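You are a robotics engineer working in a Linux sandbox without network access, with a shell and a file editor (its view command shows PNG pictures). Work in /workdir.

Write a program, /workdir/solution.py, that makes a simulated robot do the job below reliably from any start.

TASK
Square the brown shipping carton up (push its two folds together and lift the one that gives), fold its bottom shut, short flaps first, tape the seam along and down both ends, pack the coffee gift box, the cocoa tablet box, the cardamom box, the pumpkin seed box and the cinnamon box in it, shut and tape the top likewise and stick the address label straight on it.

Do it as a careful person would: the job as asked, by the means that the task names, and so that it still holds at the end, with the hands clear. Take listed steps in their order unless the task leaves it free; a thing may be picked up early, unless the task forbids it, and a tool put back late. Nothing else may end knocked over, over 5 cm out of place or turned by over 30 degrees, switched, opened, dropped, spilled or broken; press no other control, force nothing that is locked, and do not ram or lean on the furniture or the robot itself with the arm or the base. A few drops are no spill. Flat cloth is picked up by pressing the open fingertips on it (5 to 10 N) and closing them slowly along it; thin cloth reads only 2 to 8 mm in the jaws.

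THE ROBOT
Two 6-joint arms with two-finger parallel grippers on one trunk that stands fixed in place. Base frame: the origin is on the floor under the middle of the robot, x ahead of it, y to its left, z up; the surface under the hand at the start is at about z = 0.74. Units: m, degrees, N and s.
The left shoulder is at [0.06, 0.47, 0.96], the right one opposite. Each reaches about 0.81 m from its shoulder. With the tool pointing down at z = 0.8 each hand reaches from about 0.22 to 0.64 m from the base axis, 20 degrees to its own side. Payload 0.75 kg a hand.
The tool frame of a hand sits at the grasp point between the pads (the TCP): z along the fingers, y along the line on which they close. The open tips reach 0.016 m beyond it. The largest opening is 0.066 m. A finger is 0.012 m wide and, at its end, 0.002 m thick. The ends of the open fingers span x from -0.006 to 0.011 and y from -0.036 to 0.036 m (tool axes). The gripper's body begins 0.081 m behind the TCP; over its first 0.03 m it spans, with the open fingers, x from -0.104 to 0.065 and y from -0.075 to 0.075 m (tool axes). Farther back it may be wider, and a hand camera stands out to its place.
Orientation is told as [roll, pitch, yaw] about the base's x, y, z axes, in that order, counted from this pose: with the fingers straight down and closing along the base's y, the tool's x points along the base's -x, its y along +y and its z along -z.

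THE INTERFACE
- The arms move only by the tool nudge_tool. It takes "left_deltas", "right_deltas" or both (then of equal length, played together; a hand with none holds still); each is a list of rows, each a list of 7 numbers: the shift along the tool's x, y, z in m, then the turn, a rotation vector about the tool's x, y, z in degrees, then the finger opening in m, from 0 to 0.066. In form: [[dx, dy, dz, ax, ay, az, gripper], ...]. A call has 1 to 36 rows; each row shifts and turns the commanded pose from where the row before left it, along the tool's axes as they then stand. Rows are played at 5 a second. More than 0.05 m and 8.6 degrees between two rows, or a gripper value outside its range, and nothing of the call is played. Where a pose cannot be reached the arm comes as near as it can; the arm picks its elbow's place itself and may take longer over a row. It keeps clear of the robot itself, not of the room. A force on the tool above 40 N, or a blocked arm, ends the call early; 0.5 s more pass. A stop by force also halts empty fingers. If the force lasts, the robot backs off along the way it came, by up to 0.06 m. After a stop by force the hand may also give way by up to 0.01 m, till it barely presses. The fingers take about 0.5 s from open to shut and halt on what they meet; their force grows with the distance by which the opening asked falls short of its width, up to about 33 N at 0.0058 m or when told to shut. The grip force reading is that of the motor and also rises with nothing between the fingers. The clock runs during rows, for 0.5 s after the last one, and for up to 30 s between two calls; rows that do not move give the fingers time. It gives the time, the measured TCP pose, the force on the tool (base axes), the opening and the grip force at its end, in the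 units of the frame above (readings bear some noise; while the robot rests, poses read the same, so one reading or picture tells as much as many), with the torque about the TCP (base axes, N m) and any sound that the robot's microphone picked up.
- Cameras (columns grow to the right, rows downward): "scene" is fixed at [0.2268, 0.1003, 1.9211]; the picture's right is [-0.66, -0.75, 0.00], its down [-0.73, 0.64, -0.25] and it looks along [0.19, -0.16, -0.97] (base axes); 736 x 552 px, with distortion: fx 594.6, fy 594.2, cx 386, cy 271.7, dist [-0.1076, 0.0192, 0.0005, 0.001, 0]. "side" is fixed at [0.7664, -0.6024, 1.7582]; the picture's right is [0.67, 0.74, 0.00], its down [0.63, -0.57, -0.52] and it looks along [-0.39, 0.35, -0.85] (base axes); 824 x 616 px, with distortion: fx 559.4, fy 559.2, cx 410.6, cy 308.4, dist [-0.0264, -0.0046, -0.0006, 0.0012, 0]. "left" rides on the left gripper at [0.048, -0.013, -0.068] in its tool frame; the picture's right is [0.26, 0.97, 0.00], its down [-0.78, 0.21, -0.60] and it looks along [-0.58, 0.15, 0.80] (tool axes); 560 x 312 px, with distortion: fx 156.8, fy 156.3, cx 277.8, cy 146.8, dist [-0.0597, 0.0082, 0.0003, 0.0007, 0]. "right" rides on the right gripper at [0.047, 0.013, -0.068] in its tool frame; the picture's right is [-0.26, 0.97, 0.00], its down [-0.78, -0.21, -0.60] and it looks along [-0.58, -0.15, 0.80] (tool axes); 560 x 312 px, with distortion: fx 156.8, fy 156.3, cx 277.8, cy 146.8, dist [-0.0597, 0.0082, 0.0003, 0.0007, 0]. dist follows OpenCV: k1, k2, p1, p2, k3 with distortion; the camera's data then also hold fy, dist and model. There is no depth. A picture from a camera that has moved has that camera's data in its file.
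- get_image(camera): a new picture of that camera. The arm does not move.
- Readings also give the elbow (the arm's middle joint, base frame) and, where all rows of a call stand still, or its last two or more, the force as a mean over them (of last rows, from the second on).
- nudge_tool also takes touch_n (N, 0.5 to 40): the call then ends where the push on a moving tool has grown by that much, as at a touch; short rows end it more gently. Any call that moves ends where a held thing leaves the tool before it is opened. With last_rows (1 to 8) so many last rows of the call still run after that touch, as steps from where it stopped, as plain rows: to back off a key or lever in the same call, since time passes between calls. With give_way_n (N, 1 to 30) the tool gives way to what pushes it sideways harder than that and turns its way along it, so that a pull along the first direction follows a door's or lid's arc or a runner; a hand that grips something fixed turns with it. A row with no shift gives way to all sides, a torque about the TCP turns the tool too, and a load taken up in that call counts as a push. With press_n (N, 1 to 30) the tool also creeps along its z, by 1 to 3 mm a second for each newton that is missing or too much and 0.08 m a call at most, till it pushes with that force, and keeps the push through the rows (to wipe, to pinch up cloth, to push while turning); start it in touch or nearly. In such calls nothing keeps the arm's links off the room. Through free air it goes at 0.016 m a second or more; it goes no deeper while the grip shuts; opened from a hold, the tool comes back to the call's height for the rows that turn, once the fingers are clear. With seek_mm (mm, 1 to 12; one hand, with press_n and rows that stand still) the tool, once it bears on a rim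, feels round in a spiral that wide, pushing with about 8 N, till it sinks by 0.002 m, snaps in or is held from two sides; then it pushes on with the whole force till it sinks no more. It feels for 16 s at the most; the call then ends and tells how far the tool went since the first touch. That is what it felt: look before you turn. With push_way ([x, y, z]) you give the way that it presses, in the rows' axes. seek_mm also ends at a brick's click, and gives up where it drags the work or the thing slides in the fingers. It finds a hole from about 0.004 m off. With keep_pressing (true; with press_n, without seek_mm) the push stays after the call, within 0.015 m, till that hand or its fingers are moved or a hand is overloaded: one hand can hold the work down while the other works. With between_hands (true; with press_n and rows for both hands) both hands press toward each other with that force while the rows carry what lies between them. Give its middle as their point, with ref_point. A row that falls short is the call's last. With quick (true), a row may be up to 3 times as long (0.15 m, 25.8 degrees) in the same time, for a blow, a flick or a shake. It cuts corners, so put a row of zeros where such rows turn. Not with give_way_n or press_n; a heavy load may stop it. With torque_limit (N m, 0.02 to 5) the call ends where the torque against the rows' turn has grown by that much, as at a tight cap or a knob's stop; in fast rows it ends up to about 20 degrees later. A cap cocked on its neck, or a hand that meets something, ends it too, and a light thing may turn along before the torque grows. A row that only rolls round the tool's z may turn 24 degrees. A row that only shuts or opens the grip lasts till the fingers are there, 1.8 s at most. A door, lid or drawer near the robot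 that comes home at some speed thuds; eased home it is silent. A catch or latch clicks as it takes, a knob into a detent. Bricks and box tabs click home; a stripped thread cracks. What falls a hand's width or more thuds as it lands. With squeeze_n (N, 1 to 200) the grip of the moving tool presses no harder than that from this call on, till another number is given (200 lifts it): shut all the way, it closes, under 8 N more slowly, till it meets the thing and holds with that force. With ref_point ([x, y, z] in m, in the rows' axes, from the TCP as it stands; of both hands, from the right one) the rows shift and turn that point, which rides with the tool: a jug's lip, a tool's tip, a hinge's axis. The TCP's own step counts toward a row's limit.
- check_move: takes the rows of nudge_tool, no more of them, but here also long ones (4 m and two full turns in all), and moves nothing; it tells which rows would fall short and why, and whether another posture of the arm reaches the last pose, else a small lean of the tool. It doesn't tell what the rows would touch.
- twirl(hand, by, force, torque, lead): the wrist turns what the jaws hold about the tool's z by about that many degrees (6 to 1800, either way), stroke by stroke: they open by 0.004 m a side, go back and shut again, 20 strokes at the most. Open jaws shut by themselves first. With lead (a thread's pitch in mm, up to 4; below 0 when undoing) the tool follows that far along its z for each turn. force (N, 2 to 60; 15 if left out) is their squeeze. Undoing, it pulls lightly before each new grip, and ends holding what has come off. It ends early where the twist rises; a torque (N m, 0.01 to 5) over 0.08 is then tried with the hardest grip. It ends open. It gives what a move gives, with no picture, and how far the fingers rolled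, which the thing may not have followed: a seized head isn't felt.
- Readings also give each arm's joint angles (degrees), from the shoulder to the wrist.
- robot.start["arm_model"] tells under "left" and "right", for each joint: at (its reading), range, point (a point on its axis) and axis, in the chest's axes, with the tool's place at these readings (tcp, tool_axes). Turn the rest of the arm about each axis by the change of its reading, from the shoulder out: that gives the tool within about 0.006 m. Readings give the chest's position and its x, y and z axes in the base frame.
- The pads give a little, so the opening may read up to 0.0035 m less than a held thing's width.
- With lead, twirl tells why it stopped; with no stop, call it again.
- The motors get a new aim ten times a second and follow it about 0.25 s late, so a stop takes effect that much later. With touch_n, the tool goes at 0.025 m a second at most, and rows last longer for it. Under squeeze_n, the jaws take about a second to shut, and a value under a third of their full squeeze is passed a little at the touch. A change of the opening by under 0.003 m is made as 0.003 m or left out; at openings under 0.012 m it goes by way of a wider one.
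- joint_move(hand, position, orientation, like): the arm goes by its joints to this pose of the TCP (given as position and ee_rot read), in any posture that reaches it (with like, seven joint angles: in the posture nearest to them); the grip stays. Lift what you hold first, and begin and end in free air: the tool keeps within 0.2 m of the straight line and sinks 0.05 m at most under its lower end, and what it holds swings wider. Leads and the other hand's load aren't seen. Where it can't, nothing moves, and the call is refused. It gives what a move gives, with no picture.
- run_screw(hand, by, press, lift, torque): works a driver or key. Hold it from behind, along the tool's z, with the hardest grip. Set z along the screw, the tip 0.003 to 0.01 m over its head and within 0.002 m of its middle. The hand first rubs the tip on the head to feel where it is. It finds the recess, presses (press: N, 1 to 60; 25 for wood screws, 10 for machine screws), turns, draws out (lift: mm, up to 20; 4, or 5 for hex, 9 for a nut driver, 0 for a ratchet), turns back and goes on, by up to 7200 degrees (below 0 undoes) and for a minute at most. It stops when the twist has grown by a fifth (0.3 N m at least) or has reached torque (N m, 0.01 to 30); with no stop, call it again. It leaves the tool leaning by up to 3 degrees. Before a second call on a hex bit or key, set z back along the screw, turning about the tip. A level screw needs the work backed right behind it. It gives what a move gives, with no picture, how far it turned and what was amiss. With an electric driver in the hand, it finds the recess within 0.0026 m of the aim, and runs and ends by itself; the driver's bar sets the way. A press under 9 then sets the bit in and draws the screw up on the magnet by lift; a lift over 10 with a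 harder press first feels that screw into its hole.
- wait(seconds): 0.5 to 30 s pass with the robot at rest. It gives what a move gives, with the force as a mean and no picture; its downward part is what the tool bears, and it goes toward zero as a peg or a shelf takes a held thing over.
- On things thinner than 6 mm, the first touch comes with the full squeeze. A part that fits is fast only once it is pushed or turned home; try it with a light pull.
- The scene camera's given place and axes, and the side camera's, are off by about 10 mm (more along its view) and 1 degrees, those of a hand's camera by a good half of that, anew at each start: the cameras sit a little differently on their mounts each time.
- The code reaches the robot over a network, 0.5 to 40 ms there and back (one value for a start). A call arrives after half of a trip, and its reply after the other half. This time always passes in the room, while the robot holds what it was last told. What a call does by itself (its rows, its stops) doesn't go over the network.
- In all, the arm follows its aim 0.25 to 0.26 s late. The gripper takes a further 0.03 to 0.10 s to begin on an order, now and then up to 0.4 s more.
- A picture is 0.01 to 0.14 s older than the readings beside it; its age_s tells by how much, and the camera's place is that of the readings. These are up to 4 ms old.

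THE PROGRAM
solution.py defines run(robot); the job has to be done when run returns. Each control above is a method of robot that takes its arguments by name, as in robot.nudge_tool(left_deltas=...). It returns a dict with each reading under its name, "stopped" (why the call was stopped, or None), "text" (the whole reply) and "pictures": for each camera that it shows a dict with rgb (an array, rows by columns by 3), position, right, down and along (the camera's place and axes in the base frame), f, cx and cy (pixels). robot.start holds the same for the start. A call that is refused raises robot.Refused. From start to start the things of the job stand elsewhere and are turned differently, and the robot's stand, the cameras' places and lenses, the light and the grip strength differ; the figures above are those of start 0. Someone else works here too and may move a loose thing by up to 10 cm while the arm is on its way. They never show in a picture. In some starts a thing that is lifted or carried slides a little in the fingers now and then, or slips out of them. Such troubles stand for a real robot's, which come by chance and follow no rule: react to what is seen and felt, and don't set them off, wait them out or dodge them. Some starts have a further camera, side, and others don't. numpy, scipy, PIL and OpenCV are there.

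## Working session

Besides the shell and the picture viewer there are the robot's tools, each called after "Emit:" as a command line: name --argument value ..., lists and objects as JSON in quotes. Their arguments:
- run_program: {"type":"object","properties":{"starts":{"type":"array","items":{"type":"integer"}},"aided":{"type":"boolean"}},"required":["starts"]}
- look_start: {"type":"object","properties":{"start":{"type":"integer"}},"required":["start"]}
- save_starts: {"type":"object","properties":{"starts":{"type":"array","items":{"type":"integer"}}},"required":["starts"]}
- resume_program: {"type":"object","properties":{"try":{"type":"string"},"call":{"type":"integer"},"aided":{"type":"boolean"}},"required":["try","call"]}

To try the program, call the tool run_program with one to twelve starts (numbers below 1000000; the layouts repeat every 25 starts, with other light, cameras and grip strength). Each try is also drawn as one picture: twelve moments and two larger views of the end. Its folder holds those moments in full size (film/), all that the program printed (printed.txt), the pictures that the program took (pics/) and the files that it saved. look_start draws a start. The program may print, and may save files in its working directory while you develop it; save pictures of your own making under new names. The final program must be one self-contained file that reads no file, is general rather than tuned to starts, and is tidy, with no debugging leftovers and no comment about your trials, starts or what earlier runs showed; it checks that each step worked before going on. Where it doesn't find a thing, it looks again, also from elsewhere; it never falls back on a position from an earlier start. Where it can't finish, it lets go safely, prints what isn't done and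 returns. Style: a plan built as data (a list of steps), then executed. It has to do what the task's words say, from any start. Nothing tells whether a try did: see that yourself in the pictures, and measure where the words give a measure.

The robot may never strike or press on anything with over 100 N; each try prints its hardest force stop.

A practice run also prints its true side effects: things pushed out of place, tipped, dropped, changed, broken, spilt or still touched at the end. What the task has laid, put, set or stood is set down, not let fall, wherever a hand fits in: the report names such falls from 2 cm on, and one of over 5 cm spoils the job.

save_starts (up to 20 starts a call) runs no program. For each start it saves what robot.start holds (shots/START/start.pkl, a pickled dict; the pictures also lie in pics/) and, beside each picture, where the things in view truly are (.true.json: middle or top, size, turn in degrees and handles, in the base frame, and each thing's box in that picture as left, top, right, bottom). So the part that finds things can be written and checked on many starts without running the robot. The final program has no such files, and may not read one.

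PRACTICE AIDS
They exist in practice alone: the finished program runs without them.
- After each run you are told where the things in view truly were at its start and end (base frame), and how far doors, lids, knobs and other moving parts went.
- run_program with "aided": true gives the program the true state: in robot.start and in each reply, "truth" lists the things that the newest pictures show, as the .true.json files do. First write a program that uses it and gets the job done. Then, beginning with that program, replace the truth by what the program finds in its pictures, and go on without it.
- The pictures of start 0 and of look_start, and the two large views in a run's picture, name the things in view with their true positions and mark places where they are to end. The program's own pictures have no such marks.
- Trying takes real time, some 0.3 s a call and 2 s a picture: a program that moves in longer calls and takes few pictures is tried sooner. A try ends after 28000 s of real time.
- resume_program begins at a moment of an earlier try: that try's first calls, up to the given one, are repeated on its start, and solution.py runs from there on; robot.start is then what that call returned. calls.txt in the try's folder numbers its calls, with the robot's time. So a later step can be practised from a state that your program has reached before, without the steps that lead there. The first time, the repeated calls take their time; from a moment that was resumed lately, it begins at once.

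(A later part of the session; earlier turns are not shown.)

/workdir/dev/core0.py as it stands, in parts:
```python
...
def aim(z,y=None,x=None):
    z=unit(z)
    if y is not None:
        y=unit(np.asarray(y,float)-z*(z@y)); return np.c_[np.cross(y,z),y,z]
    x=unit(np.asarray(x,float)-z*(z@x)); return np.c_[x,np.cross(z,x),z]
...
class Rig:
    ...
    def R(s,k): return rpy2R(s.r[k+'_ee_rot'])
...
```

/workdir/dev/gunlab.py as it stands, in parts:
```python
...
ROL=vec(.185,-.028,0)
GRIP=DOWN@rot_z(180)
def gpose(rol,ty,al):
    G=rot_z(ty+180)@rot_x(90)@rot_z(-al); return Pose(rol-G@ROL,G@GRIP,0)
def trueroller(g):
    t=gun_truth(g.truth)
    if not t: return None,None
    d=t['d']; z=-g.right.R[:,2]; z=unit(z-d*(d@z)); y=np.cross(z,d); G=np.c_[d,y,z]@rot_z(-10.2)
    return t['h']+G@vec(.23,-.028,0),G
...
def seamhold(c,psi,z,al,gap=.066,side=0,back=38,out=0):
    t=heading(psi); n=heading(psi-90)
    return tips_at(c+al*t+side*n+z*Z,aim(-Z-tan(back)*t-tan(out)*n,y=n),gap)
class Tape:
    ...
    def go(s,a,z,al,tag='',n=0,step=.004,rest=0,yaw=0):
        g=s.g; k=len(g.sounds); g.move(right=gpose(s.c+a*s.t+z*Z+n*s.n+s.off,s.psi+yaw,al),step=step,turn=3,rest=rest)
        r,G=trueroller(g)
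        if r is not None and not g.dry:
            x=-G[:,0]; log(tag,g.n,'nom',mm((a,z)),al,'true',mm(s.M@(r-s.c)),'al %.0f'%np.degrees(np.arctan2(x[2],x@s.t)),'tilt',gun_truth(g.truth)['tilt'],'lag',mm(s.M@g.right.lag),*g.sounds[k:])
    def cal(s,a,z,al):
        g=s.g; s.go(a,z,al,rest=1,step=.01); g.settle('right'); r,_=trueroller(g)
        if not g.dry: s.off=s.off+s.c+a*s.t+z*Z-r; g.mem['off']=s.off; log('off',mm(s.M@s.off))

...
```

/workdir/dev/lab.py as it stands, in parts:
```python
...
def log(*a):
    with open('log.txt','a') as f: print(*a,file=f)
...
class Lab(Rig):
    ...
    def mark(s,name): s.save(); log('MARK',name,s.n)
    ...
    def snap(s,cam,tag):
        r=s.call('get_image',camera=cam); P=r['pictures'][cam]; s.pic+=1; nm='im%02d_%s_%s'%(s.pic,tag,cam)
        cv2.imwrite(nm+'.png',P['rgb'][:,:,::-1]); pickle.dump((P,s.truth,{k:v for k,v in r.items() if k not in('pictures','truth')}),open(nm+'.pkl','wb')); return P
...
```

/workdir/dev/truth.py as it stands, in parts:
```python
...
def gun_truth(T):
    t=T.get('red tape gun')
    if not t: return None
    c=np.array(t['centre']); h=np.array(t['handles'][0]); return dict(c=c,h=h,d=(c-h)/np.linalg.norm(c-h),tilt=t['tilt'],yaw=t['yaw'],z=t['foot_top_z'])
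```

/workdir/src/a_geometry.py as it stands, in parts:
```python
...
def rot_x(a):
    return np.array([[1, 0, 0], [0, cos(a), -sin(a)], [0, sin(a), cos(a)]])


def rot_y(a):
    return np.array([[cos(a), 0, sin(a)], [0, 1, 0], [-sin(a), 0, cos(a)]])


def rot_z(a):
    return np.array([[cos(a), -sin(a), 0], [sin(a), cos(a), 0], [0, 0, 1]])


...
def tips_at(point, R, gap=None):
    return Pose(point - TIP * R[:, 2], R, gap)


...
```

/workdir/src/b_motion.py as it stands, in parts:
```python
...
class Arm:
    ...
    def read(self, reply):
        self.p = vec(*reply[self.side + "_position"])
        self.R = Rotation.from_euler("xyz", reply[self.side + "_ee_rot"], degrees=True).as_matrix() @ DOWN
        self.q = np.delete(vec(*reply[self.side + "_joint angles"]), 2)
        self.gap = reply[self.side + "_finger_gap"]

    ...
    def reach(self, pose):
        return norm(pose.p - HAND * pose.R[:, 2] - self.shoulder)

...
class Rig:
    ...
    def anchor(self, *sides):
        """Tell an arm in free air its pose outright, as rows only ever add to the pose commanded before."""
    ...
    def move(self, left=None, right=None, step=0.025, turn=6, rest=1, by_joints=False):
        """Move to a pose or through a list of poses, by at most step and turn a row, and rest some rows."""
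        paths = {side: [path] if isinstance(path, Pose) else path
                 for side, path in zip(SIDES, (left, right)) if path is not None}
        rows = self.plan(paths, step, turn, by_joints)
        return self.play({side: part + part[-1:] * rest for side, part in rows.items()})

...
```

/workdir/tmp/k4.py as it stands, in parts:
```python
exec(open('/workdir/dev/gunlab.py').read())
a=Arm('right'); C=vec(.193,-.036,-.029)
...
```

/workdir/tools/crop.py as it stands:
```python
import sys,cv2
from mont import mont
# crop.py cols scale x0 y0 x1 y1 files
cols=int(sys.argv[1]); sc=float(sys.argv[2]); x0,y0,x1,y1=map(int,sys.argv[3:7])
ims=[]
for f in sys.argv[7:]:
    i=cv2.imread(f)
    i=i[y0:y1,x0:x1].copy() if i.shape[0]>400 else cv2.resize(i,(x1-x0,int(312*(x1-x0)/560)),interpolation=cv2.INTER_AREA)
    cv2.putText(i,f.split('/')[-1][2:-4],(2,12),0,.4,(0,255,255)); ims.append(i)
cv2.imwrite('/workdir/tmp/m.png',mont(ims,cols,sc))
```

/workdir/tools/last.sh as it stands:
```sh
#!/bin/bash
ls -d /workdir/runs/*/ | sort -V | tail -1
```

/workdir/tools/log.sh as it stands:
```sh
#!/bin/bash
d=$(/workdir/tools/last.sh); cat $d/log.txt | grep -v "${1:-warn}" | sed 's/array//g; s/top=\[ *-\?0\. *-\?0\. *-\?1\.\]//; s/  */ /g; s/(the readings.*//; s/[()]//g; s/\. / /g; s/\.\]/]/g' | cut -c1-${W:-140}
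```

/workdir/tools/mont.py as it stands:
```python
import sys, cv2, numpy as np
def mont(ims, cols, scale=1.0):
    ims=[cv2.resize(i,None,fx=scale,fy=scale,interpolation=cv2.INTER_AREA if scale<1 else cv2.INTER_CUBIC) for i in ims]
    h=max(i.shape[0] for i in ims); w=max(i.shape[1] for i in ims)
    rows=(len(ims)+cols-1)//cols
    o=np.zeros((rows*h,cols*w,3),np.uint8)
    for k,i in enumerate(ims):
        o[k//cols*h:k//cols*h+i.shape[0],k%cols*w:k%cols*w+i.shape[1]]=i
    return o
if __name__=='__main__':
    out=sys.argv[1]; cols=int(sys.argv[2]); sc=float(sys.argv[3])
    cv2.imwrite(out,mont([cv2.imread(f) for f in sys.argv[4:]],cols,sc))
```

Emit:
resume_program --try "042_start0" --call 135 --aided true

```text
start 0: the program ran to its end; ended at 253 s after 29 calls; force stops 0; side effects: enc carton back bottom is still touched; enc carton front bottom is still touched; enc gun is still touched; picture: runs/051_start0/film.png
truly, at the start (base frame, m): coffee gift box middle [0.403, 0.417, 0.76], turned -174.0 degrees; brown shipping carton inside top [0.425, -0.035, 0.828], turned -90.0 degrees; cocoa tablet box middle [0.345, 0.258, 0.758], turned -48.0 degrees; cardamom box middle [0.481, 0.371, 0.755], turned 174.0 degrees; pumpkin seed box middle [0.378, -0.599, 0.756], turned -132.0 degrees; cinnamon box middle [0.569, -0.592, 0.754], turned 11.0 degrees; address label middle [0.58, 0.21, 0.815], turned -90.0 degrees; brown shipping carton back bottom flap middle [0.376, -0.205, 0.752], turned to 0.0 degrees (shut 90.0, open 0.0); brown shipping carton left bottom flap middle [0.38, 0.0, 0.749], turned to 0.0 degrees (shut 90.0, open 0.0); brown shipping carton right bottom flap middle [0.38, -0.24, 0.745], turned to -0.0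 degrees (shut 90.0, open 0.0); brown shipping carton back wall middle [0.47, -0.205, 0.752], turned to 178.0 degrees (shut 90.0, open 0.0); brown shipping carton right wall middle [0.47, -0.24, 0.745], turned to 2.0 degrees (shut 90.0, open 0.0); brown shipping carton front bottom flap middle [0.376, -0.035, 0.742], turned to 0.0 degrees (shut 90.0, open 0.0); brown shipping carton left wall middle [0.47, 0.0, 0.749], turned to 2.0 degrees (shut 90.0, open 0.0); brown shipping carton back top flap middle [0.564, -0.205, 0.752], turned to 0.0 degrees (shut 90.0, open 0.0); brown shipping carton right top flap middle [0.56, -0.24, 0.745], turned to -0.0 degrees (shut 90.0, open 0.0)
truly, at the end (base frame, m): brown shipping carton middle [0.363, -0.132, 0.876], turned -41.0 degrees; coffee gift box middle [0.403, 0.417, 0.76], turned -174.0 degrees; brown shipping carton inside top [0.421, -0.067, 0.921], turned -41.0 degrees; cocoa tablet box middle [0.345, 0.258, 0.758], turned -48.0 degrees; cardamom box middle [0.481, 0.371, 0.755], turned 174.0 degrees; pumpkin seed box middle [0.378, -0.599, 0.756], turned -132.0 degrees; cinnamon box middle [0.569, -0.592, 0.754], turned 11.0 degrees; address label middle [0.58, 0.21, 0.815], turned -90.0 degrees; brown shipping carton left bottom flap middle [0.361, -0.014, 0.92], turned to 93.5 degrees (shut 90.0, open 0.0); brown shipping carton back bottom flap middle [0.448, -0.033, 0.927], turned to 89.2 degrees (shut 90.0, open 0.0); red tape gun middle [0.58, -0.215, 1.065], turned -110.0 degrees; brown shipping carton front bottom flap middle [0.392, -0.1, 0.926], turned to 90.5 degrees (shut 90.0, open 0.0); brown shipping carton left wall middle [0.329, 0.015, 0.876], turned to 90.9 degrees (shut 90.0, open 0.0);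 brown shipping carton back wall middle [0.476, 0.0, 0.876], turned to 89.1 degrees (shut 90.0, open 0.0); brown shipping carton right bottom flap middle [0.478, -0.119, 0.918], turned to 96.2 degrees (shut 90.0, open 0.0); brown shipping carton left top flap middle [0.328, 0.016, 0.786], turned to -1.1 degrees (shut 90.0, open 0.0)
truly, parts that move: brown shipping carton back bottom flap turns from 90 (shut) to 0 (open) degrees: 0 at the start, 0 to 90.5 on the way, 89.2 at the end; brown shipping carton left bottom flap turns from 90 (shut) to 0 (open) degrees: 0 at the start, 0 to 95.1 on the way, 93.5 at the end; brown shipping carton right bottom flap turns from 90 (shut) to 0 (open) degrees: -0 at the start, -0 to 96.2 on the way, 96.2 at the end; brown shipping carton back wall turns from 90 (shut) to 0 (open) degrees: 178 at the start, 89.1 to 178 on the way, 89.1 at the end; brown shipping carton right wall turns from 90 (shut) to 0 (open) degrees: 2 at the start, 2 to 90.9 on the way, 90.9 at the end; brown shipping carton front bottom flap turns from 90 (shut) to 0 (open) degrees: 0 at the start, 0 to 90.6 on the way, 90.5 at the end; brown shipping carton left wall turns from 90 (shut) to 0 (open) degrees: 2 at the start, 2 to 90.9 on the way, 90.9 at the end; brown shipping carton back top flap turns from 90 (shut) to 0 (open) degrees: 0 at the start, 0 to 0 on the way, 0 at the end
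```

```bash
cd /workdir; W=170 tools/log.sh
```

```text
shut 146 tilt 0 in -1.4 be -0.0 gap 0.0217 lag [ 1 -1 0] [ 3 26 115 0 38 -170]
roll 147 tilt 12 in -1.6 be -0.4 gap 0.0217 lag [ 1 -2 -1] [ 2 28 103 2 61 -172]
roll 148 tilt 42 in -2.4 be -0.8 gap 0.0217 lag [-1 -1 -1] [ -3 39 74 10 107 -173]
roll 149 tilt 47 in -2.3 be -0.5 gap 0.0217 lag [ 1 -1 -1] [ -7 39 74 18 110 -173]
roll 150 tilt 54 in -2.1 be 1.3 gap 0.0217 lag [ 2 -1 -3] [ -13 39 78 28 112 -173]
roll 151 tilt 62 in -2.7 be 1.2 gap 0.0217 lag [ 1 -2 0] [ -20 39 81 38 112 -172]
roll 152 tilt 71 in -2.3 be 2.7 gap 0.0217 lag [ 2 -3 1] [ -26 39 87 49 111 -173]
roll 153 tilt 78 in -1.4 be 3.3 gap 0.0217 lag [ 2 -2 3] [ -31 38 95 59 109 -174]
roll 154 tilt 87 in -2.2 be 3.7 gap 0.0217 lag [ 4 -3 6] [ -36 37 104 68 107 -174]
up 155 tilt 86 in -2.5 be 3.3 gap 0.0217 lag [-1 -3 -6] [ -36 28 104 70 110 -162]
trim [ 0.2 -0.8 -0.4 0.7 0.3 -0.7]
high 157 tilt 84 in -2.4 be 6.0 gap 0.0217 lag [-4 2 2] [20 -0 65 0 26 0]
low 158 tilt 84 in -1.8 be 6.3 gap 0.0217 lag [-2 2 5] [ 20 -0 118 -0 -27 0]
trim [-0 -0.1 0 -0.2 -0.8 -0.1]
MARK gun 160
near 161 tilt 84 in -2.4 be 6.4 gap 0.0217 lag [-2 1 -5] [ 19 12 104 -55 -38 43]
trim [ 0.1 -0.6 -0.4 0.7 -0.3 -0.8]
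MARK near 163
```

```bash
cd /workdir; python - <<'E'
s=open('dev/gunlab.py').read()
s=s.replace("def gpose(rol,ty,al):\n    G=rot_z(ty+180)@rot_x(90)@rot_z(-al); return Pose(rol-G@ROL,G@GRIP,0)","def gpose(rol,ty,al,tw=0):\n    G=rot_z(ty+180)@rot_x(90)@rot_z(-al); return Pose(rol-G@ROL,G@rot_y(tw)@GRIP,0)")
s=s.replace("s.psi+yaw,al),step","s.psi+yaw,al,g.mem.get('tw',0)),step")
s=s.replace("d=t['d']; z=-g.right.R[:,2]","d=t['d']; z=-g.right.R[:,2]")
s=s.replace("'tilt',gun_truth(g.truth)['tilt'],","'ax',np.degrees(s.M@G[:,2])[[0,2]].round().astype(int),")
open('dev/gunlab.py','w').write(s)
E
cat > solution.py <<'E'
exec(open('/workdir/dev/gunlab.py').read())
def run(robot):
    g=Lab(robot,'051_start0',163); T=Tape(g); c,psi,t,n=T.c,T.psi,T.t,T.n; g.mem['tw']=6
    T.cal(-.17,.885,85); T.cal(-.155,.885,85); g.mark('cal')
    for x in((-.135,.885,85),(-.120,.885,85),(-.120,.905,78),(-.120,.92,66),(-.116,.928,55),(-.108,.929,48),(-.09,.929,48),(-.06,.929,48)): T.go(*x)
    g.mark('top'); g.snap('side','top')
    g.move(left=seamhold(c,psi,.97,.07,.05,0),step=.008); g.anchor('left')
    H=lambda z:tips_at(c+.06*n+.03*t+z*Z,aim(-Z-.45*n-.6*t,y=-t),.05)
    g.move(left=[seamhold(c,psi,.97,.07,.05,.1,out=20),H(.97)]); g.move(left=H(.917),step=.008); g.mark('side'); log('DRY',g.left.reach(g.left.goal))
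    for x in((-.02,.929,42),(.04,.929,38),(.10,.929,32)): T.go(*x)
    g.mark('end')
    for x in((.12,.933,32),(.129,.933,32),(.132,.928,32),(.128,.92,32),(.124,.905,32),(.124,.885,32)): T.go(*x)
    g.mark('down'); g.snap('side','down')
    for al in (38,44,50,56,62): T.go(.124,.885,al,'cut')
    T.go(.16,.885,60); T.go(.16,.97,60,step=.01); g.snap('side','off')
    g.move(left=H(1.0)); g.snap('scene','off')
E
python tools/dry.py
```

```text
DRY 0.5085643901737957
dry ok
```

```bash
cd /workdir && ls && cat solution.py && cat dev/gunlab.py && cat dev/lab.py
```

```text
dev
pics
runs
shots
solution.py
src
start0
tmp
tools
exec(open('/workdir/dev/gunlab.py').read())
def run(robot):
    g=Lab(robot,'051_start0',163); T=Tape(g); c,psi,t,n=T.c,T.psi,T.t,T.n; g.mem['tw']=6
    T.cal(-.17,.885,85); T.cal(-.155,.885,85); g.mark('cal')
    for x in((-.135,.885,85),(-.120,.885,85),(-.120,.905,78),(-.120,.92,66),(-.116,.928,55),(-.108,.929,48),(-.09,.929,48),(-.06,.929,48)): T.go(*x)
    g.mark('top'); g.snap('side','top')
    g.move(left=seamhold(c,psi,.97,.07,.05,0),step=.008); g.anchor('left')
    H=lambda z:tips_at(c+.06*n+.03*t+z*Z,aim(-Z-.45*n-.6*t,y=-t),.05)
    g.move(left=[seamhold(c,psi,.97,.07,.05,.1,out=20),H(.97)]); g.move(left=H(.917),step=.008); g.mark('side'); log('DRY',g.left.reach(g.left.goal))
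    for x in((-.02,.929,42),(.04,.929,38),(.10,.929,32)): T.go(*x)
    g.mark('end')
    for x in((.12,.933,32),(.129,.933,32),(.132,.928,32),(.128,.92,32),(.124,.905,32),(.124,.885,32)): T.go(*x)
    g.mark('down'); g.snap('side','down')
    for al in (38,44,50,56,62): T.go(.124,.885,al,'cut')
    T.go(.16,.885,60); T.go(.16,.97,60,step=.01); g.snap('side','off')
    g.move(left=H(1.0)); g.snap('scene','off')
exec(open('/workdir/dev/lab.py').read())
ROL=vec(.185,-.028,0)
GRIP=DOWN@rot_z(180)
def gpose(rol,ty,al,tw=0):
    G=rot_z(ty+180)@rot_x(90)@rot_z(-al); return Pose(rol-G@ROL,G@rot_y(tw)@GRIP,0)
def trueroller(g):
    t=gun_truth(g.truth)
    if not t: return None,None
    d=t['d']; z=-g.right.R[:,2]; z=unit(z-d*(d@z)); y=np.cross(z,d); G=np.c_[d,y,z]@rot_z(-10.2)
    return t['h']+G@vec(.23,-.028,0),G
def stand(g):
    C=carton_truth(g.truth); return flat(C['c']),yaw_of(C['R'][:,1])
def seamhold(c,psi,z,al,gap=.066,side=0,back=38,out=0):
    t=heading(psi); n=heading(psi-90)
    return tips_at(c+al*t+side*n+z*Z,aim(-Z-tan(back)*t-tan(out)*n,y=n),gap)
class Tape:
    def __init__(s,g,c=None,psi=None):
        s.g=g; s.c,s.psi=stand(g); s.t=heading(s.psi); s.n=heading(s.psi-90); s.M=np.array([s.t,s.n,Z]); s.off=g.mem.get('off',np.zeros(3)); g.mem['mute']=1
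    def go(s,a,z,al,tag='',n=0,step=.004,rest=0,yaw=0):
        g=s.g; k=len(g.sounds); g.move(right=gpose(s.c+a*s.t+z*Z+n*s.n+s.off,s.psi+yaw,al,g.mem.get('tw',0)),step=step,turn=3,rest=rest)
        r,G=trueroller(g)
        if r is not None and not g.dry:
            x=-G[:,0]; log(tag,g.n,'nom',mm((a,z)),al,'true',mm(s.M@(r-s.c)),'al %.0f'%np.degrees(np.arctan2(x[2],x@s.t)),'ax',np.degrees(s.M@G[:,2])[[0,2]].round().astype(int),'lag',mm(s.M@g.right.lag),*g.sounds[k:])
    def cal(s,a,z,al):
        g=s.g; s.go(a,z,al,rest=1,step=.01); g.settle('right'); r,_=trueroller(g)
        if not g.dry: s.off=s.off+s.c+a*s.t+z*Z-r; g.mem['off']=s.off; log('off',mm(s.M@s.off))

def pickgun(g,h=vec(.387,-.453,.769),yaw=5):
    a=g.right; p=h+.045*heading(yaw); y=min(yaw,yaw_of(p-a.shoulder)-11); M=rot_z(y); R=M@GRIP
    g.move(right=Pose(flat(p)+.86*Z,R,.055),by_joints=True); g.anchor('right'); g.move(right=Pose(flat(p)+.80*Z)); g.settle('right')
    g.move(right=Pose(flat(p)+.767*Z),step=.008); g.settle('right'); g.grip(right=0); rep(g,'shut')
    for P in rollup(a,a.goal.p,y): g.move(right=P,step=.012,turn=4,rest=0); rep(g,'roll')
    g.move(right=shifted(a.goal,.07*Z)); rep(g,'up')
    g.settle('right'); log('trim',a.trim.round(1))
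    hang=lambda q1,q2,q3:a.pose_at(vec(q1,q2,q3,0,90-q2-q3,0))
    g.move(right=[gpose(vec(.48,-.40,1.0),165,75),hang(20,0,65)],step=.02,turn=5); rep(g,'high')
    g.move(right=hang(20,0,118),step=.015,turn=5); rep(g,'low'); g.settle('right'); log('trim',a.trim.round(1))
def rep(g,tag):
    t=gun_truth(g.truth); a=g.right
    if t and not g.dry:
        d=(a.R@GRIP.T).T@t['d']; log(tag,g.n,'tilt',t['tilt'],'in %.1f be %.1f'%(np.degrees(np.arcsin(d[1]))-10.2,np.degrees(np.arctan2(d[2],d[0]))),'gap',a.gap,'lag',mm(a.lag),a.q.round(0))
    else: log('DRY',tag,a.q.round(0))

def rollup(a,p0,y):
    C=vec(.193,-.036,-.029); c=p0+rot_z(y)@C; out=[]; pit=0
    for ro,least in((0,12),(6,24),(16,34),(30,42),(45,48),(60,52),(75,56),(90,60)):
        for pit in np.arange(max(pit,least),90,1.):
            G=rot_z(y)@rot_y(pit)@rot_x(ro); P=Pose(c-G@C-(.19*(1-cos(pit))+(p0[0]-.40)*min(1,ro/30))*heading(y),G@GRIP,0)
            q=a.joints_for(P,vec(0,0,0,45,90,-170))
            if -173<q[5]<0: break
        out.append(P)
    return out
"""development harness round the real library"""
import sys,glob,pickle,os,copy
for f in sorted(glob.glob('/workdir/src/[a-y]_*.py')): exec(compile(open(f).read(),f,'exec'))
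sys.path.insert(0,'/workdir/dev')
from truth import carton_truth,describe,gun_truth
np.set_printoptions(precision=4,suppress=True,linewidth=200)
def log(*a):
    with open('log.txt','a') as f: print(*a,file=f)
def mm(v): return (np.asarray(v)*1000).round(0).astype(int)
def loadall(f):
    o=[]; f=open(f,'rb')
    try:
        while 1: o.append(pickle.load(f))
    except EOFError: return o
class Lab(Rig):
    def __init__(s,robot,run=None,call=0):
        s.n=call; s.pic=0; s.truth={}; s.mem={}; s.dry=type(robot).__name__=='Mock'; s.lastr=None
        D=loadall('/workdir/runs/%s/data.pkl'%run) if run else None
        if run and s.dry: robot.dry(run,call,D)
        Rig.__init__(s,robot); s.take(robot.start)
        if run:
            st,r=[d for d in D if d[1].get('n',0)<=call][-1]
            if 'arms' in st:
                for k,a in s.arms.items(): a.__dict__.update(st['arms'][k]); a.read(robot.start)
                s.mem=st['mem']
            else:
                for k,a in s.arms.items(): a.sent=Pose(*st[k][:2]); a.goal=Pose(a.p,a.R,st[k][2]); a.old=st[k]
    def take(s,r):
        if 'truth' in r: s.truth={t['name'].replace('brown shipping ',''):t for t in r['truth']}
    def save(s):
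        if s.lastr is None: return
        st={'arms':{k:{a:(tuple(b) if isinstance(b,Pose) else b) for a,b in v.__dict__.items()} for k,v in s.arms.items()},'mem':s.mem}
        with open('data.pkl','ab') as f: pickle.dump((st,{'n':s.n,**{k:v for k,v in s.lastr.items() if k!='pictures'}}),f)
    def call(s,name,**kw):
        s.n+=1; k=len(s.sounds)
        r=Rig.call(s,name,**kw); s.take(r)
        if 'left_position' in r: s.lastr=r
        if r.get('stopped'): log('STOP',s.n,r['stopped'][:90])
        if s.sounds[k:] and not s.mem.get('mute'): log('SND',s.n,*s.sounds[k:])
        if 'out of reach' in r['text']: log('REACH',s.n)
        return r
    def play(s,rows):
        r=Rig.play(s,rows); s.save(); return r
    def anchor(s,*a): Rig.anchor(s,*a); s.save()
    def mark(s,name): s.save(); log('MARK',name,s.n)
    def angles(s,tag=''): log(tag,describe(s.truth))
    def snap(s,cam,tag):
        r=s.call('get_image',camera=cam); P=r['pictures'][cam]; s.pic+=1; nm='im%02d_%s_%s'%(s.pic,tag,cam)
        cv2.imwrite(nm+'.png',P['rgb'][:,:,::-1]); pickle.dump((P,s.truth,{k:v for k,v in r.items() if k not in('pictures','truth')}),open(nm+'.pkl','wb')); return P
_init=Lab.__init__
def _fix(s,*a,**k):
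    _init(s,*a,**k)
    for v in s.arms.values(): v.goal=Pose(*v.goal); v.sent=Pose(*v.sent)
Lab.__init__=_fix
```

```bash
cd /workdir && cat src/a_geometry.py src/b_motion.py
```

```text
"""Assembles a flat shipping carton, packs five boxes in it, tapes it shut and labels it.

Lengths are in metres and angles in degrees, in the robot's base frame.
"""
import re
from collections import namedtuple

import cv2
import numpy as np
from scipy import ndimage
from scipy.optimize import least_squares
from scipy.spatial import cKDTree
from scipy.spatial.transform import Rotation

# --------------------------------------------------------------------------- geometry

X, Y, Z = np.eye(3)
DOWN = np.diag([-1.0, 1.0, -1.0])  # tool axes with the fingers straight down
TABLE = 0.74
TIP = 0.016  # the fingertips reach this far beyond the tool's centre point
OPEN = 0.066

Pose = namedtuple("Pose", "p R gap", defaults=(None, None))  # None keeps that part as it is


class Trouble(Exception):
    """A step did not work."""


def vec(*values):
    return np.array(values, float)


def norm(v):
    return float(np.linalg.norm(v))


def unit(v):
    return np.asarray(v, float) / norm(v)


def sin(angle):
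    return np.sin(np.radians(angle))


def cos(angle):
    return np.cos(np.radians(angle))


def tan(angle):
    return np.tan(np.radians(angle))


def wrap(angle, period=360):
    return (angle + period / 2) % period - period / 2


def heading(yaw):
    return vec(cos(yaw), sin(yaw), 0)


def yaw_of(v):
    return float(np.degrees(np.arctan2(v[1], v[0])))


def flat(p):
    return vec(p[0], p[1], 0)


def rot_x(a):
    return np.array([[1, 0, 0], [0, cos(a), -sin(a)], [0, sin(a), cos(a)]])


def rot_y(a):
    return np.array([[cos(a), 0, sin(a)], [0, 1, 0], [-sin(a), 0, cos(a)]])


def rot_z(a):
    return np.array([[cos(a), -sin(a), 0], [sin(a), cos(a), 0], [0, 0, 1]])


def rotvec(R):
    return Rotation.from_matrix(R).as_rotvec(degrees=True)


def rotation(v):
    return cv2.Rodrigues(np.radians(np.asarray(v, float)))[0]


def aim(z, x=None, y=None):
    """Tool axes with the fingers along z and the tool's x (or y) as near as can be to x (or y)."""
    z = unit(z)
    if y is None:
        y = np.cross(z, x)
    y = unit(y - z * (z @ y))
    return np.column_stack([np.cross(y, z), y, z])


def pointing(yaw, pitch, flip=1):
    """Tool axes pointing toward yaw and pitch below level, the fingers side by side."""
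    return aim(heading(yaw) * cos(pitch) - Z * sin(pitch), y=flip * heading(yaw + 90))


def tips_at(point, R, gap=None):
    return Pose(point - TIP * R[:, 2], R, gap)


def backed(pose, distance, gap=None):
    """The pose drawn back along its fingers."""
    return Pose(pose.p - distance * pose.R[:, 2], pose.R, pose.gap if gap is None else gap)


def shifted(pose, offset, gap=None):
    return Pose(pose.p + offset, pose.R, pose.gap if gap is None else gap)


def between(a, b, share):
    return Pose(a.p + (b.p - a.p) * share, a.R @ rotation(rotvec(a.R.T @ b.R) * share), b.gap)


# --------------------------------------------------------------------------- arms

SIDES = ("left", "right")
JOINT_MIN = vec(-175, -104, 2, -175, -105, -175)
JOINT_MAX = vec(175, 70, 178, 175, 126, 175)
ELBOW = vec(0.06, 0, 0.3)  # from the shoulder, with the upper arm upright
FOREARM = 0.3
HAND = 0.1997  # from the wrist to the tool's centre point
FRICTION = vec(0.15, 0.8, 0.36, 0.12, 0.17, 0.2)  # how far each joint trails its command
SAG_WRIST = vec(0, 2.7, 0.8, 0, 0, 0)  # how far it sags for each metre of lever to the wrist
SAG_HAND = vec(0, 0.7, 1.0, 1.8, 1.5, 0)  # and from there to the fingers
ROWS_PER_CALL = 36


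class Arm:
    """One arm: its kinematics, its readings and what it has been told."""

    def __init__(self, side):
        self.side = side
        self.sign = 1 if side == "right" else -1
        self.shoulder = vec(0.06, -0.47 * self.sign, 0.96)
        self.p = self.R = self.q = self.gap = None  # as read
        self.goal = self.goal_q = None  # where the tool is meant to be
        self.sent = None  # the commanded pose that brings it there
        self.way = np.zeros(6)  # in which sense each joint moved last
        self.trim = np.zeros(6)  # what a load adds to the joints' sag

    def read(self, reply):
        self.p = vec(*reply[self.side + "_position"])
        self.R = Rotation.from_euler("xyz", reply[self.side + "_ee_rot"], degrees=True).as_matrix() @ DOWN
        self.q = np.delete(vec(*reply[self.side + "_joint angles"]), 2)
        self.gap = reply[self.side + "_finger_gap"]

    @property
    def tips(self):
        return self.p + TIP * self.R[:, 2]

    @property
    def lag(self):
        """How far the tool stands off its goal, which is how hard it presses."""
        return self.p - self.goal.p

    def links(self, q):
        """Elbow, wrist and tool points, the tool's axes and the joints' axes at the joint angles q."""
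        s = self.sign
        turret = rot_z(s * q[0])
        forearm = turret @ rot_y(q[1] + q[2])
        twisted = forearm @ rot_z(s * q[3])
        R = twisted @ rot_y(q[4]) @ rot_z(s * q[5])
        elbow = self.shoulder + turret @ rot_y(q[1]) @ ELBOW
        wrist = elbow + FOREARM * forearm[:, 2]
        axes = np.array([s * Z, turret[:, 1], turret[:, 1], s * forearm[:, 2], twisted[:, 1], s * R[:, 2]])
        return elbow, wrist, wrist + HAND * R[:, 2], R, axes

    def pose_at(self, q, gap=None):
        return Pose(*self.links(q)[2:4], gap)

    def reach(self, pose):
        return norm(pose.p - HAND * pose.R[:, 2] - self.shoulder)

    def joints_for(self, pose, near=vec(0, 0, 0, 0, 90, 0)):
        """Joint angles for the pose with the wrist nearest to near; None if it is too far away."""
        s = self.sign
        w = pose.p - HAND * pose.R[:, 2] - self.shoulder
        upper, slant = norm(ELBOW), np.degrees(np.arctan2(ELBOW[0], ELBOW[2]))
        c = (w @ w - upper ** 2 - FOREARM ** 2) / (2 * upper * FOREARM)
        if abs(c) > 1:
            return None
        bend = np.degrees(np.arccos(c))
        lean = np.degrees(np.arctan2(np.hypot(w[0], w[1]), w[2])
                          - np.arctan2(FOREARM * sin(bend), upper + FOREARM * c))
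        M = (rot_z(yaw_of(w)) @ rot_y(lean + bend)).T @ pose.R
        twist, roll = yaw_of(M[:, 2]), yaw_of((-M[2, 0], M[2, 1]))
        pitch = np.degrees(np.arccos(np.clip(M[2, 2], -1, 1)))
        arm = (s * yaw_of(w), lean - slant, bend + slant)
        both = (vec(*arm, s * twist, pitch, s * roll), vec(*arm, wrap(s * twist + 180), -pitch, wrap(s * roll + 180)))
        return min(both, key=lambda q: np.abs(q - near)[3:].sum())

    def can_reach(self, pose, margin=4, reach=0.585):
        return self.reach(pose) < reach and within_limits(self.joints_for(pose), margin)

    def command_for(self, q, way):
        """The pose to command so that the soft joints come to rest at q."""
        elbow, wrist, tool, _, axes = self.links(q)
        hubs = np.array([self.shoulder, self.shoulder, elbow, wrist, wrist, wrist])
        lift = SAG_WRIST * np.cross(axes, wrist - hubs)[:, 2] + SAG_HAND * np.cross(axes, tool - wrist)[:, 2]
        return self.pose_at(np.clip(q + lift + FRICTION * way + self.trim, JOINT_MIN + 0.5, JOINT_MAX - 0.5))

    def row_to(self, q, gap):
        """The next row of a nudge, which takes the arm on to the joint angles q."""
        self.way = np.clip(self.way + (q - self.goal_q) / 0.15, -1, 1)
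        self.goal_q, self.goal = q, self.pose_at(q, gap)
        new, old = self.command_for(q, self.way), self.sent
        shift, turn = old.R.T @ (new.p - old.p), rotvec(old.R.T @ new.R)
        shift *= min(1, 0.049 / max(norm(shift), 1e-9))
        turn *= min(1, 8.5 / max(norm(turn), 1e-9))
        self.sent = Pose(old.p + old.R @ shift, old.R @ rotation(turn))
        return [*map(float, shift), *map(float, turn), float(np.clip(gap, 0, OPEN))]

    def rest_where_it_is(self, gap):
        """After a stop the robot's command is the pose at which it stands."""
        self.goal, self.goal_q, self.sent = Pose(self.p, self.R, gap), self.q, Pose(self.p, self.R)


def within_limits(q, margin=0):
    return q is not None and bool((q > JOINT_MIN + margin).all() and (q < JOINT_MAX - margin).all())


class Rig:
    """Moves both arms along paths of poses."""

    def __init__(self, robot):
        self.robot = robot
        self.arms = {side: Arm(side) for side in SIDES}
        self.left, self.right = self.arms.values()
        self.sounds = []
        for arm in self.arms.values():
            arm.read(robot.start)
            arm.rest_where_it_is(OPEN)

    def call(self, name, **arguments):
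        reply = getattr(self.robot, name)(**arguments)
        if "left_position" in reply:
            for arm in self.arms.values():
                arm.read(reply)
        for heard in re.findall(r"heard: (.*)", reply["text"]):
            self.sounds += re.findall(r"\w+", heard)
        return reply

    def anchor(self, *sides):
        """Tell an arm in free air its pose outright, as rows only ever add to the pose commanded before."""
        for side in sides or SIDES:
            arm = self.arms[side]
            pose = arm.command_for(arm.goal_q, arm.way)
            angles = Rotation.from_matrix(pose.R @ DOWN).as_euler("xyz", degrees=True)
            try:
                self.call("joint_move", hand=side, position=pose.p.tolist(), orientation=angles.tolist(),
                          like=np.insert(arm.goal_q, 2, 0).tolist())
                arm.sent = pose
            except self.robot.Refused:
                pass

    def plan(self, paths, step, turn, by_joints):
        """Joint angles and finger openings, row by row, for paths that both arms follow together."""
        rows = {side: [] for side in paths}
        here = {side: (self.arms[side].goal, self.arms[side].goal_q) for side in paths}
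        for index in range(max(map(len, paths.values()))):
            legs, count = {}, 1
            for side, path in paths.items():
                arm, (start, q0) = self.arms[side], here[side]
                end = Pose(*(old if new is None else new for old, new in zip(start, path[min(index, len(path) - 1)])))
                q1 = arm.joints_for(end)
                if by_joints and not within_limits(q1):
                    raise Trouble(f"the {side} arm cannot reach {end.p.round(2)}")
                samples = [arm.pose_at(q) for q in np.linspace(q0, q1, 13)] if by_joints else [start, end]
                pace = max(max(norm(b.p - a.p) / step, norm(rotvec(a.R.T @ b.R)) / turn)
                           for a, b in zip(samples, samples[1:]))
                count = max(count, int(np.ceil(pace * (len(samples) - 1))))
                legs[side] = start, end, q0, q1
            for side, (start, end, q0, q1) in legs.items():
                q = q0
                for share in np.arange(1, count + 1) / count:
                    q = q0 + (q1 - q0) * share if by_joints else self.arms[side].joints_for(between(start, end, share), q)
                    if not within_limits(q):
                        raise Trouble(f"the {side} arm cannot follow the way to {end.p.round(2)}")
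                    rows[side].append((q, end.gap))
                here[side] = end, q
        return rows

    def play(self, rows):
        """Play planned rows; returns why the robot stopped, or None."""
        while len(next(iter(rows.values()))):
            deltas = {side + "_deltas": [self.arms[side].row_to(*row) for row in part[:ROWS_PER_CALL]]
                      for side, part in rows.items()}
            stopped, done = self.call("nudge_tool", **deltas)["stopped"], ROWS_PER_CALL
            if stopped:
                at = re.search(r"row (\d+)", stopped)
                done = min(int(at.group(1)) if at else done, len(next(iter(deltas.values()))))
                for side, part in rows.items():
                    self.arms[side].rest_where_it_is(part[max(done - 1, 0)][1])
                if "left the tool" not in stopped:
                    return stopped
                rows = {side: part[:done] + part[max(done - 1, 0):] for side, part in rows.items()}
            rows = {side: part[done:] for side, part in rows.items()}
        return None

    def move(self, left=None, right=None, step=0.025, turn=6, rest=1, by_joints=False):
        """Move to a pose or through a list of poses, by at most step and turn a row, and rest some rows."""
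        paths = {side: [path] if isinstance(path, Pose) else path
                 for side, path in zip(SIDES, (left, right)) if path is not None}
        rows = self.plan(paths, step, turn, by_joints)
        return self.play({side: part + part[-1:] * rest for side, part in rows.items()})

    def grip(self, rest=4, **gaps):
        self.move(**{side: Pose(None, None, gap) for side, gap in gaps.items()}, rest=rest)

    def settle(self, *sides, tries=2):
        """In free air, take out what the arms stand off their goals."""
        for _ in range(tries):
            rows = {}
            for side in sides or SIDES:
                arm = self.arms[side]
                error = arm.goal_q - arm.q
                if norm(arm.lag) > 0.0015 or np.abs(error[3:]).max() > 0.7:
                    arm.trim = np.clip(arm.trim + error, -4, 4)
                    arm.way = np.where(np.abs(error) > 0.12, np.sign(error), arm.way)
                    rows[side] = [(arm.goal_q, arm.goal.gap)] * 2
            if rows:
                self.play(rows)
```

Emit:
resume_program --try "051_start0" --call 163 --aided true

```text
start 0: the program ran to its end; ended at 346 s after 38 calls; force stops 2, the hardest at 40 N; side effects: enc gun is still touched; picture: runs/052_start0/film.png
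truly, at the start (base frame, m): coffee gift box middle [0.403, 0.417, 0.76], turned -174.0 degrees; brown shipping carton inside top [0.425, -0.035, 0.828], turned -90.0 degrees; cocoa tablet box middle [0.345, 0.258, 0.758], turned -48.0 degrees; cardamom box middle [0.481, 0.371, 0.755], turned 174.0 degrees; pumpkin seed box middle [0.378, -0.599, 0.756], turned -132.0 degrees; cinnamon box middle [0.569, -0.592, 0.754], turned 11.0 degrees; address label middle [0.58, 0.21, 0.815], turned -90.0 degrees; brown shipping carton back bottom flap middle [0.376, -0.205, 0.752], turned to 0.0 degrees (shut 90.0, open 0.0); brown shipping carton left bottom flap middle [0.38, 0.0, 0.749], turned to 0.0 degrees (shut 90.0, open 0.0); brown shipping carton right bottom flap middle [0.38, -0.24, 0.745], turned to -0.0 degrees (shut 90.0, open 0.0); brown shipping carton back wall middle [0.47, -0.205, 0.752], turned to 178.0 degrees (shut 90.0, open 0.0); brown shipping carton right wall middle [0.47, -0.24, 0.745], turned to 2.0 degrees (shut 90.0, open 0.0); brown shipping carton front bottom flap middle [0.376, -0.035, 0.742], turned to 0.0 degrees (shut 90.0, open 0.0); brown shipping carton left wall middle [0.47, 0.0, 0.749], turned to 2.0 degrees (shut 90.0, open 0.0); brown shipping carton back top flap middle [0.564, -0.205, 0.752], turned to 0.0 degrees (shut 90.0, open 0.0); brown shipping carton right top flap middle [0.56, -0.24, 0.745], turned to -0.0 degrees (shut 90.0, open 0.0)
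truly, at the end (base frame, m): brown shipping carton middle [0.37, -0.092, 0.876], turned -50.0 degrees; coffee gift box middle [0.403, 0.417, 0.76], turned -174.0 degrees; brown shipping carton inside top [0.436, -0.036, 0.921], turned -50.0 degrees; cocoa tablet box middle [0.345, 0.258, 0.758], turned -48.0 degrees; cardamom box middle [0.481, 0.371, 0.755], turned 174.0 degrees; pumpkin seed box middle [0.378, -0.599, 0.756], turned -132.0 degrees; cinnamon box middle [0.569, -0.592, 0.754], turned 11.0 degrees; address label middle [0.58, 0.21, 0.815], turned -90.0 degrees; red tape gun middle [0.272, 0.05, 1.124], turned -46.0 degrees; brown shipping carton left bottom flap middle [0.386, 0.025, 0.921], turned to 93.2 degrees (shut 90.0, open 0.0); brown shipping carton back bottom flap middle [0.469, -0.007, 0.927], turned to 90.0 degrees (shut 90.0, open 0.0); brown shipping carton front bottom flap middle [0.403, -0.064, 0.927], turned to 90.2 degrees (shut 90.0, open 0.0); brown shipping carton back wall middle [0.502, 0.021, 0.876], turned to 89.8 degrees (shut 90.0, open 0.0); brown shipping carton left wall middle [0.358, 0.058, 0.876], turned to 90.2 degrees (shut 90.0, open 0.0); brown shipping carton right bottom flap middle [0.487, -0.096, 0.92], turned to 93.9 degrees (shut 90.0, open 0.0); brown shipping carton right wall middle [0.515, -0.128, 0.876], turned to 90.2 degrees (shut 90.0, open 0.0)
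truly, parts that move: brown shipping carton back bottom flap turns from 90 (shut) to 0 (open) degrees: 0 at the start, 0 to 90.3 on the way, 90 at the end; brown shipping carton left bottom flap turns from 90 (shut) to 0 (open) degrees: 0 at the start, 0 to 93.5 on the way, 93.2 at the end; brown shipping carton right bottom flap turns from 90 (shut) to 0 (open) degrees: -0 at the start, -0 to 96.2 on the way, 93.9 at the end; brown shipping carton back wall turns from 90 (shut) to 0 (open) degrees: 178 at the start, 89.1 to 178 on the way, 89.8 at the end; brown shipping carton right wall turns from 90 (shut) to 0 (open) degrees: 2 at the start, 2 to 90.9 on the way, 90.2 at the end; brown shipping carton front bottom flap turns from 90 (shut) to 0 (open) degrees: 0 at the start, 0 to 90.5 on the way, 90.2 at the end; brown shipping carton left wall turns from 90 (shut) to 0 (open) degrees: 2 at the start, 2 to 90.9 on the way, 90.2 at the end; brown shipping carton back top flap turns from 90 (shut) to 0 (open) degrees: 0 at the start, -0.1 to 11 on the way, 2.4 at the end
```

```bash
cd /workdir && W=170 tools/log.sh; python tools/crop.py 3 1.3 330 60 640 400 runs/052_start0/im0*side.png
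```

```text
 164 nom [-170 885] 85 true [-169 4 888] al 87 ax [ 1 -1] lag [0 0 6]
off [-3 -3 3]
 166 nom [-155 885] 85 true [-153 0 877] al 88 ax [1 0] lag [ 1 2 -8]
off [-2 -4 3]
MARK cal 168
 169 nom [-135 885] 85 true [-141 0 887] al 86 ax [ 1 -1] lag [-3 -1 2]
 170 nom [-120 885] 85 true [-142 1 886] al 83 ax [ 2 -1] lag [-8 -2 3] rip
 171 nom [-120 905] 78 true [-141 0 906] al 76 ax [ 2 -2] lag [-8 -2 2] rip
 172 nom [-120 920] 66 true [-138 0 922] al 65 ax [ 1 -2] lag [-7 -2 2] rip
 173 nom [-116 928] 55 true [-138 1 932] al 53 ax [ 1 -2] lag [-10 -1 2]
 174 nom [-108 929] 48 true [-129 5 942] al 45 ax [ 0 -3] lag [-7 -1 8] rip
 175 nom [-90 929] 48 true [-121 8 948] al 41 ax [-1 -4] lag [-7 -1 7]
 176 nom [-60 929] 48 true [-107 3 948] al 42 ax [ 2 -4] lag [-27 -1 11]
MARK top 176
MARK side 181
DRY 0.5085643901737957
 182 nom [-20 929] 42 true [-46 4 949] al 44 ax [ 3 -5] lag [-29 0 24] rip
STOP 183 stopped in row 14 right hand: the force on the tool passed its limit at 40 N the readin
 183 nom [ 40 929] 38 true [-49 6 949] al 43 ax [ 7 -6] lag [0 0 0]
STOP 184 stopped in row 26 right hand: the arm was blocked hand on the other arm; the commanded
 184 nom [100 929] 32 true [-44 0 952] al 41 ax [12 -6] lag [0 0 0]
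MARK end 184
STOP 185 stopped in row 26 right hand: the force on the tool passed its limit at 40 N the readin
 185 nom [120 933] 32 true [-34 -4 952] al 41 ax [14 -6] lag [0 0 0]
STOP 186 stopped in row 31 right hand: the arm was blocked hand on the other arm; the commanded
 186 nom [129 933] 32 true [-14 -3 962] al 39 ax [15 -6] lag [0 0 0]
STOP 187 stopped in row 32 right hand: the arm was blocked; the commanded pose is now the measure
 187 nom [132 928] 32 true [ 7 -5 968] al 37 ax [17 -6] lag [0 0 0]
STOP 188 stopped in row 31 left hand: the arm was blocked hand on something outside; the comman
 188 nom [128 920] 32 true [ 22 -5 966] al 35 ax [16 -5] lag [0 0 0]
 189 nom [124 905] 32 true [105 -7 949] al 27 ax [ 4 -4] lag [-5 -2 31] snap
 190 nom [124 885] 32 true [ 98 -5 949] al 20 ax [ 4 -5] lag [-1 -1 35]
MARK down 190
cut 192 nom [124 885] 38 true [ 92 -5 949] al 25 ax [ 4 -5] lag [-1 -2 34]
cut 193 nom [124 885] 44 true [ 89 -4 949] al 31 ax [ 4 -5] lag [-1 -3 36]
cut 194 nom [124 885] 50 true [ 85 -2 949] al 37 ax [ 4 -5] lag [-1 -3 40]
cut 195 nom [124 885] 56 true [ 82 -4 949] al 43 ax [ 5 -5] lag [-1 -5 43]
cut 196 nom [124 885] 62 true [ 80 -4 949] al 49 ax [ 5 -4] lag [-2 -6 47]
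 197 nom [160 885] 60 true [104 -2 948] al 43 ax [ 5 -5] lag [-6 -3 38]
 198 nom [160 970] 60 true [163 -10 976] al 63 ax [3 0] lag [-4 -4 12]
```

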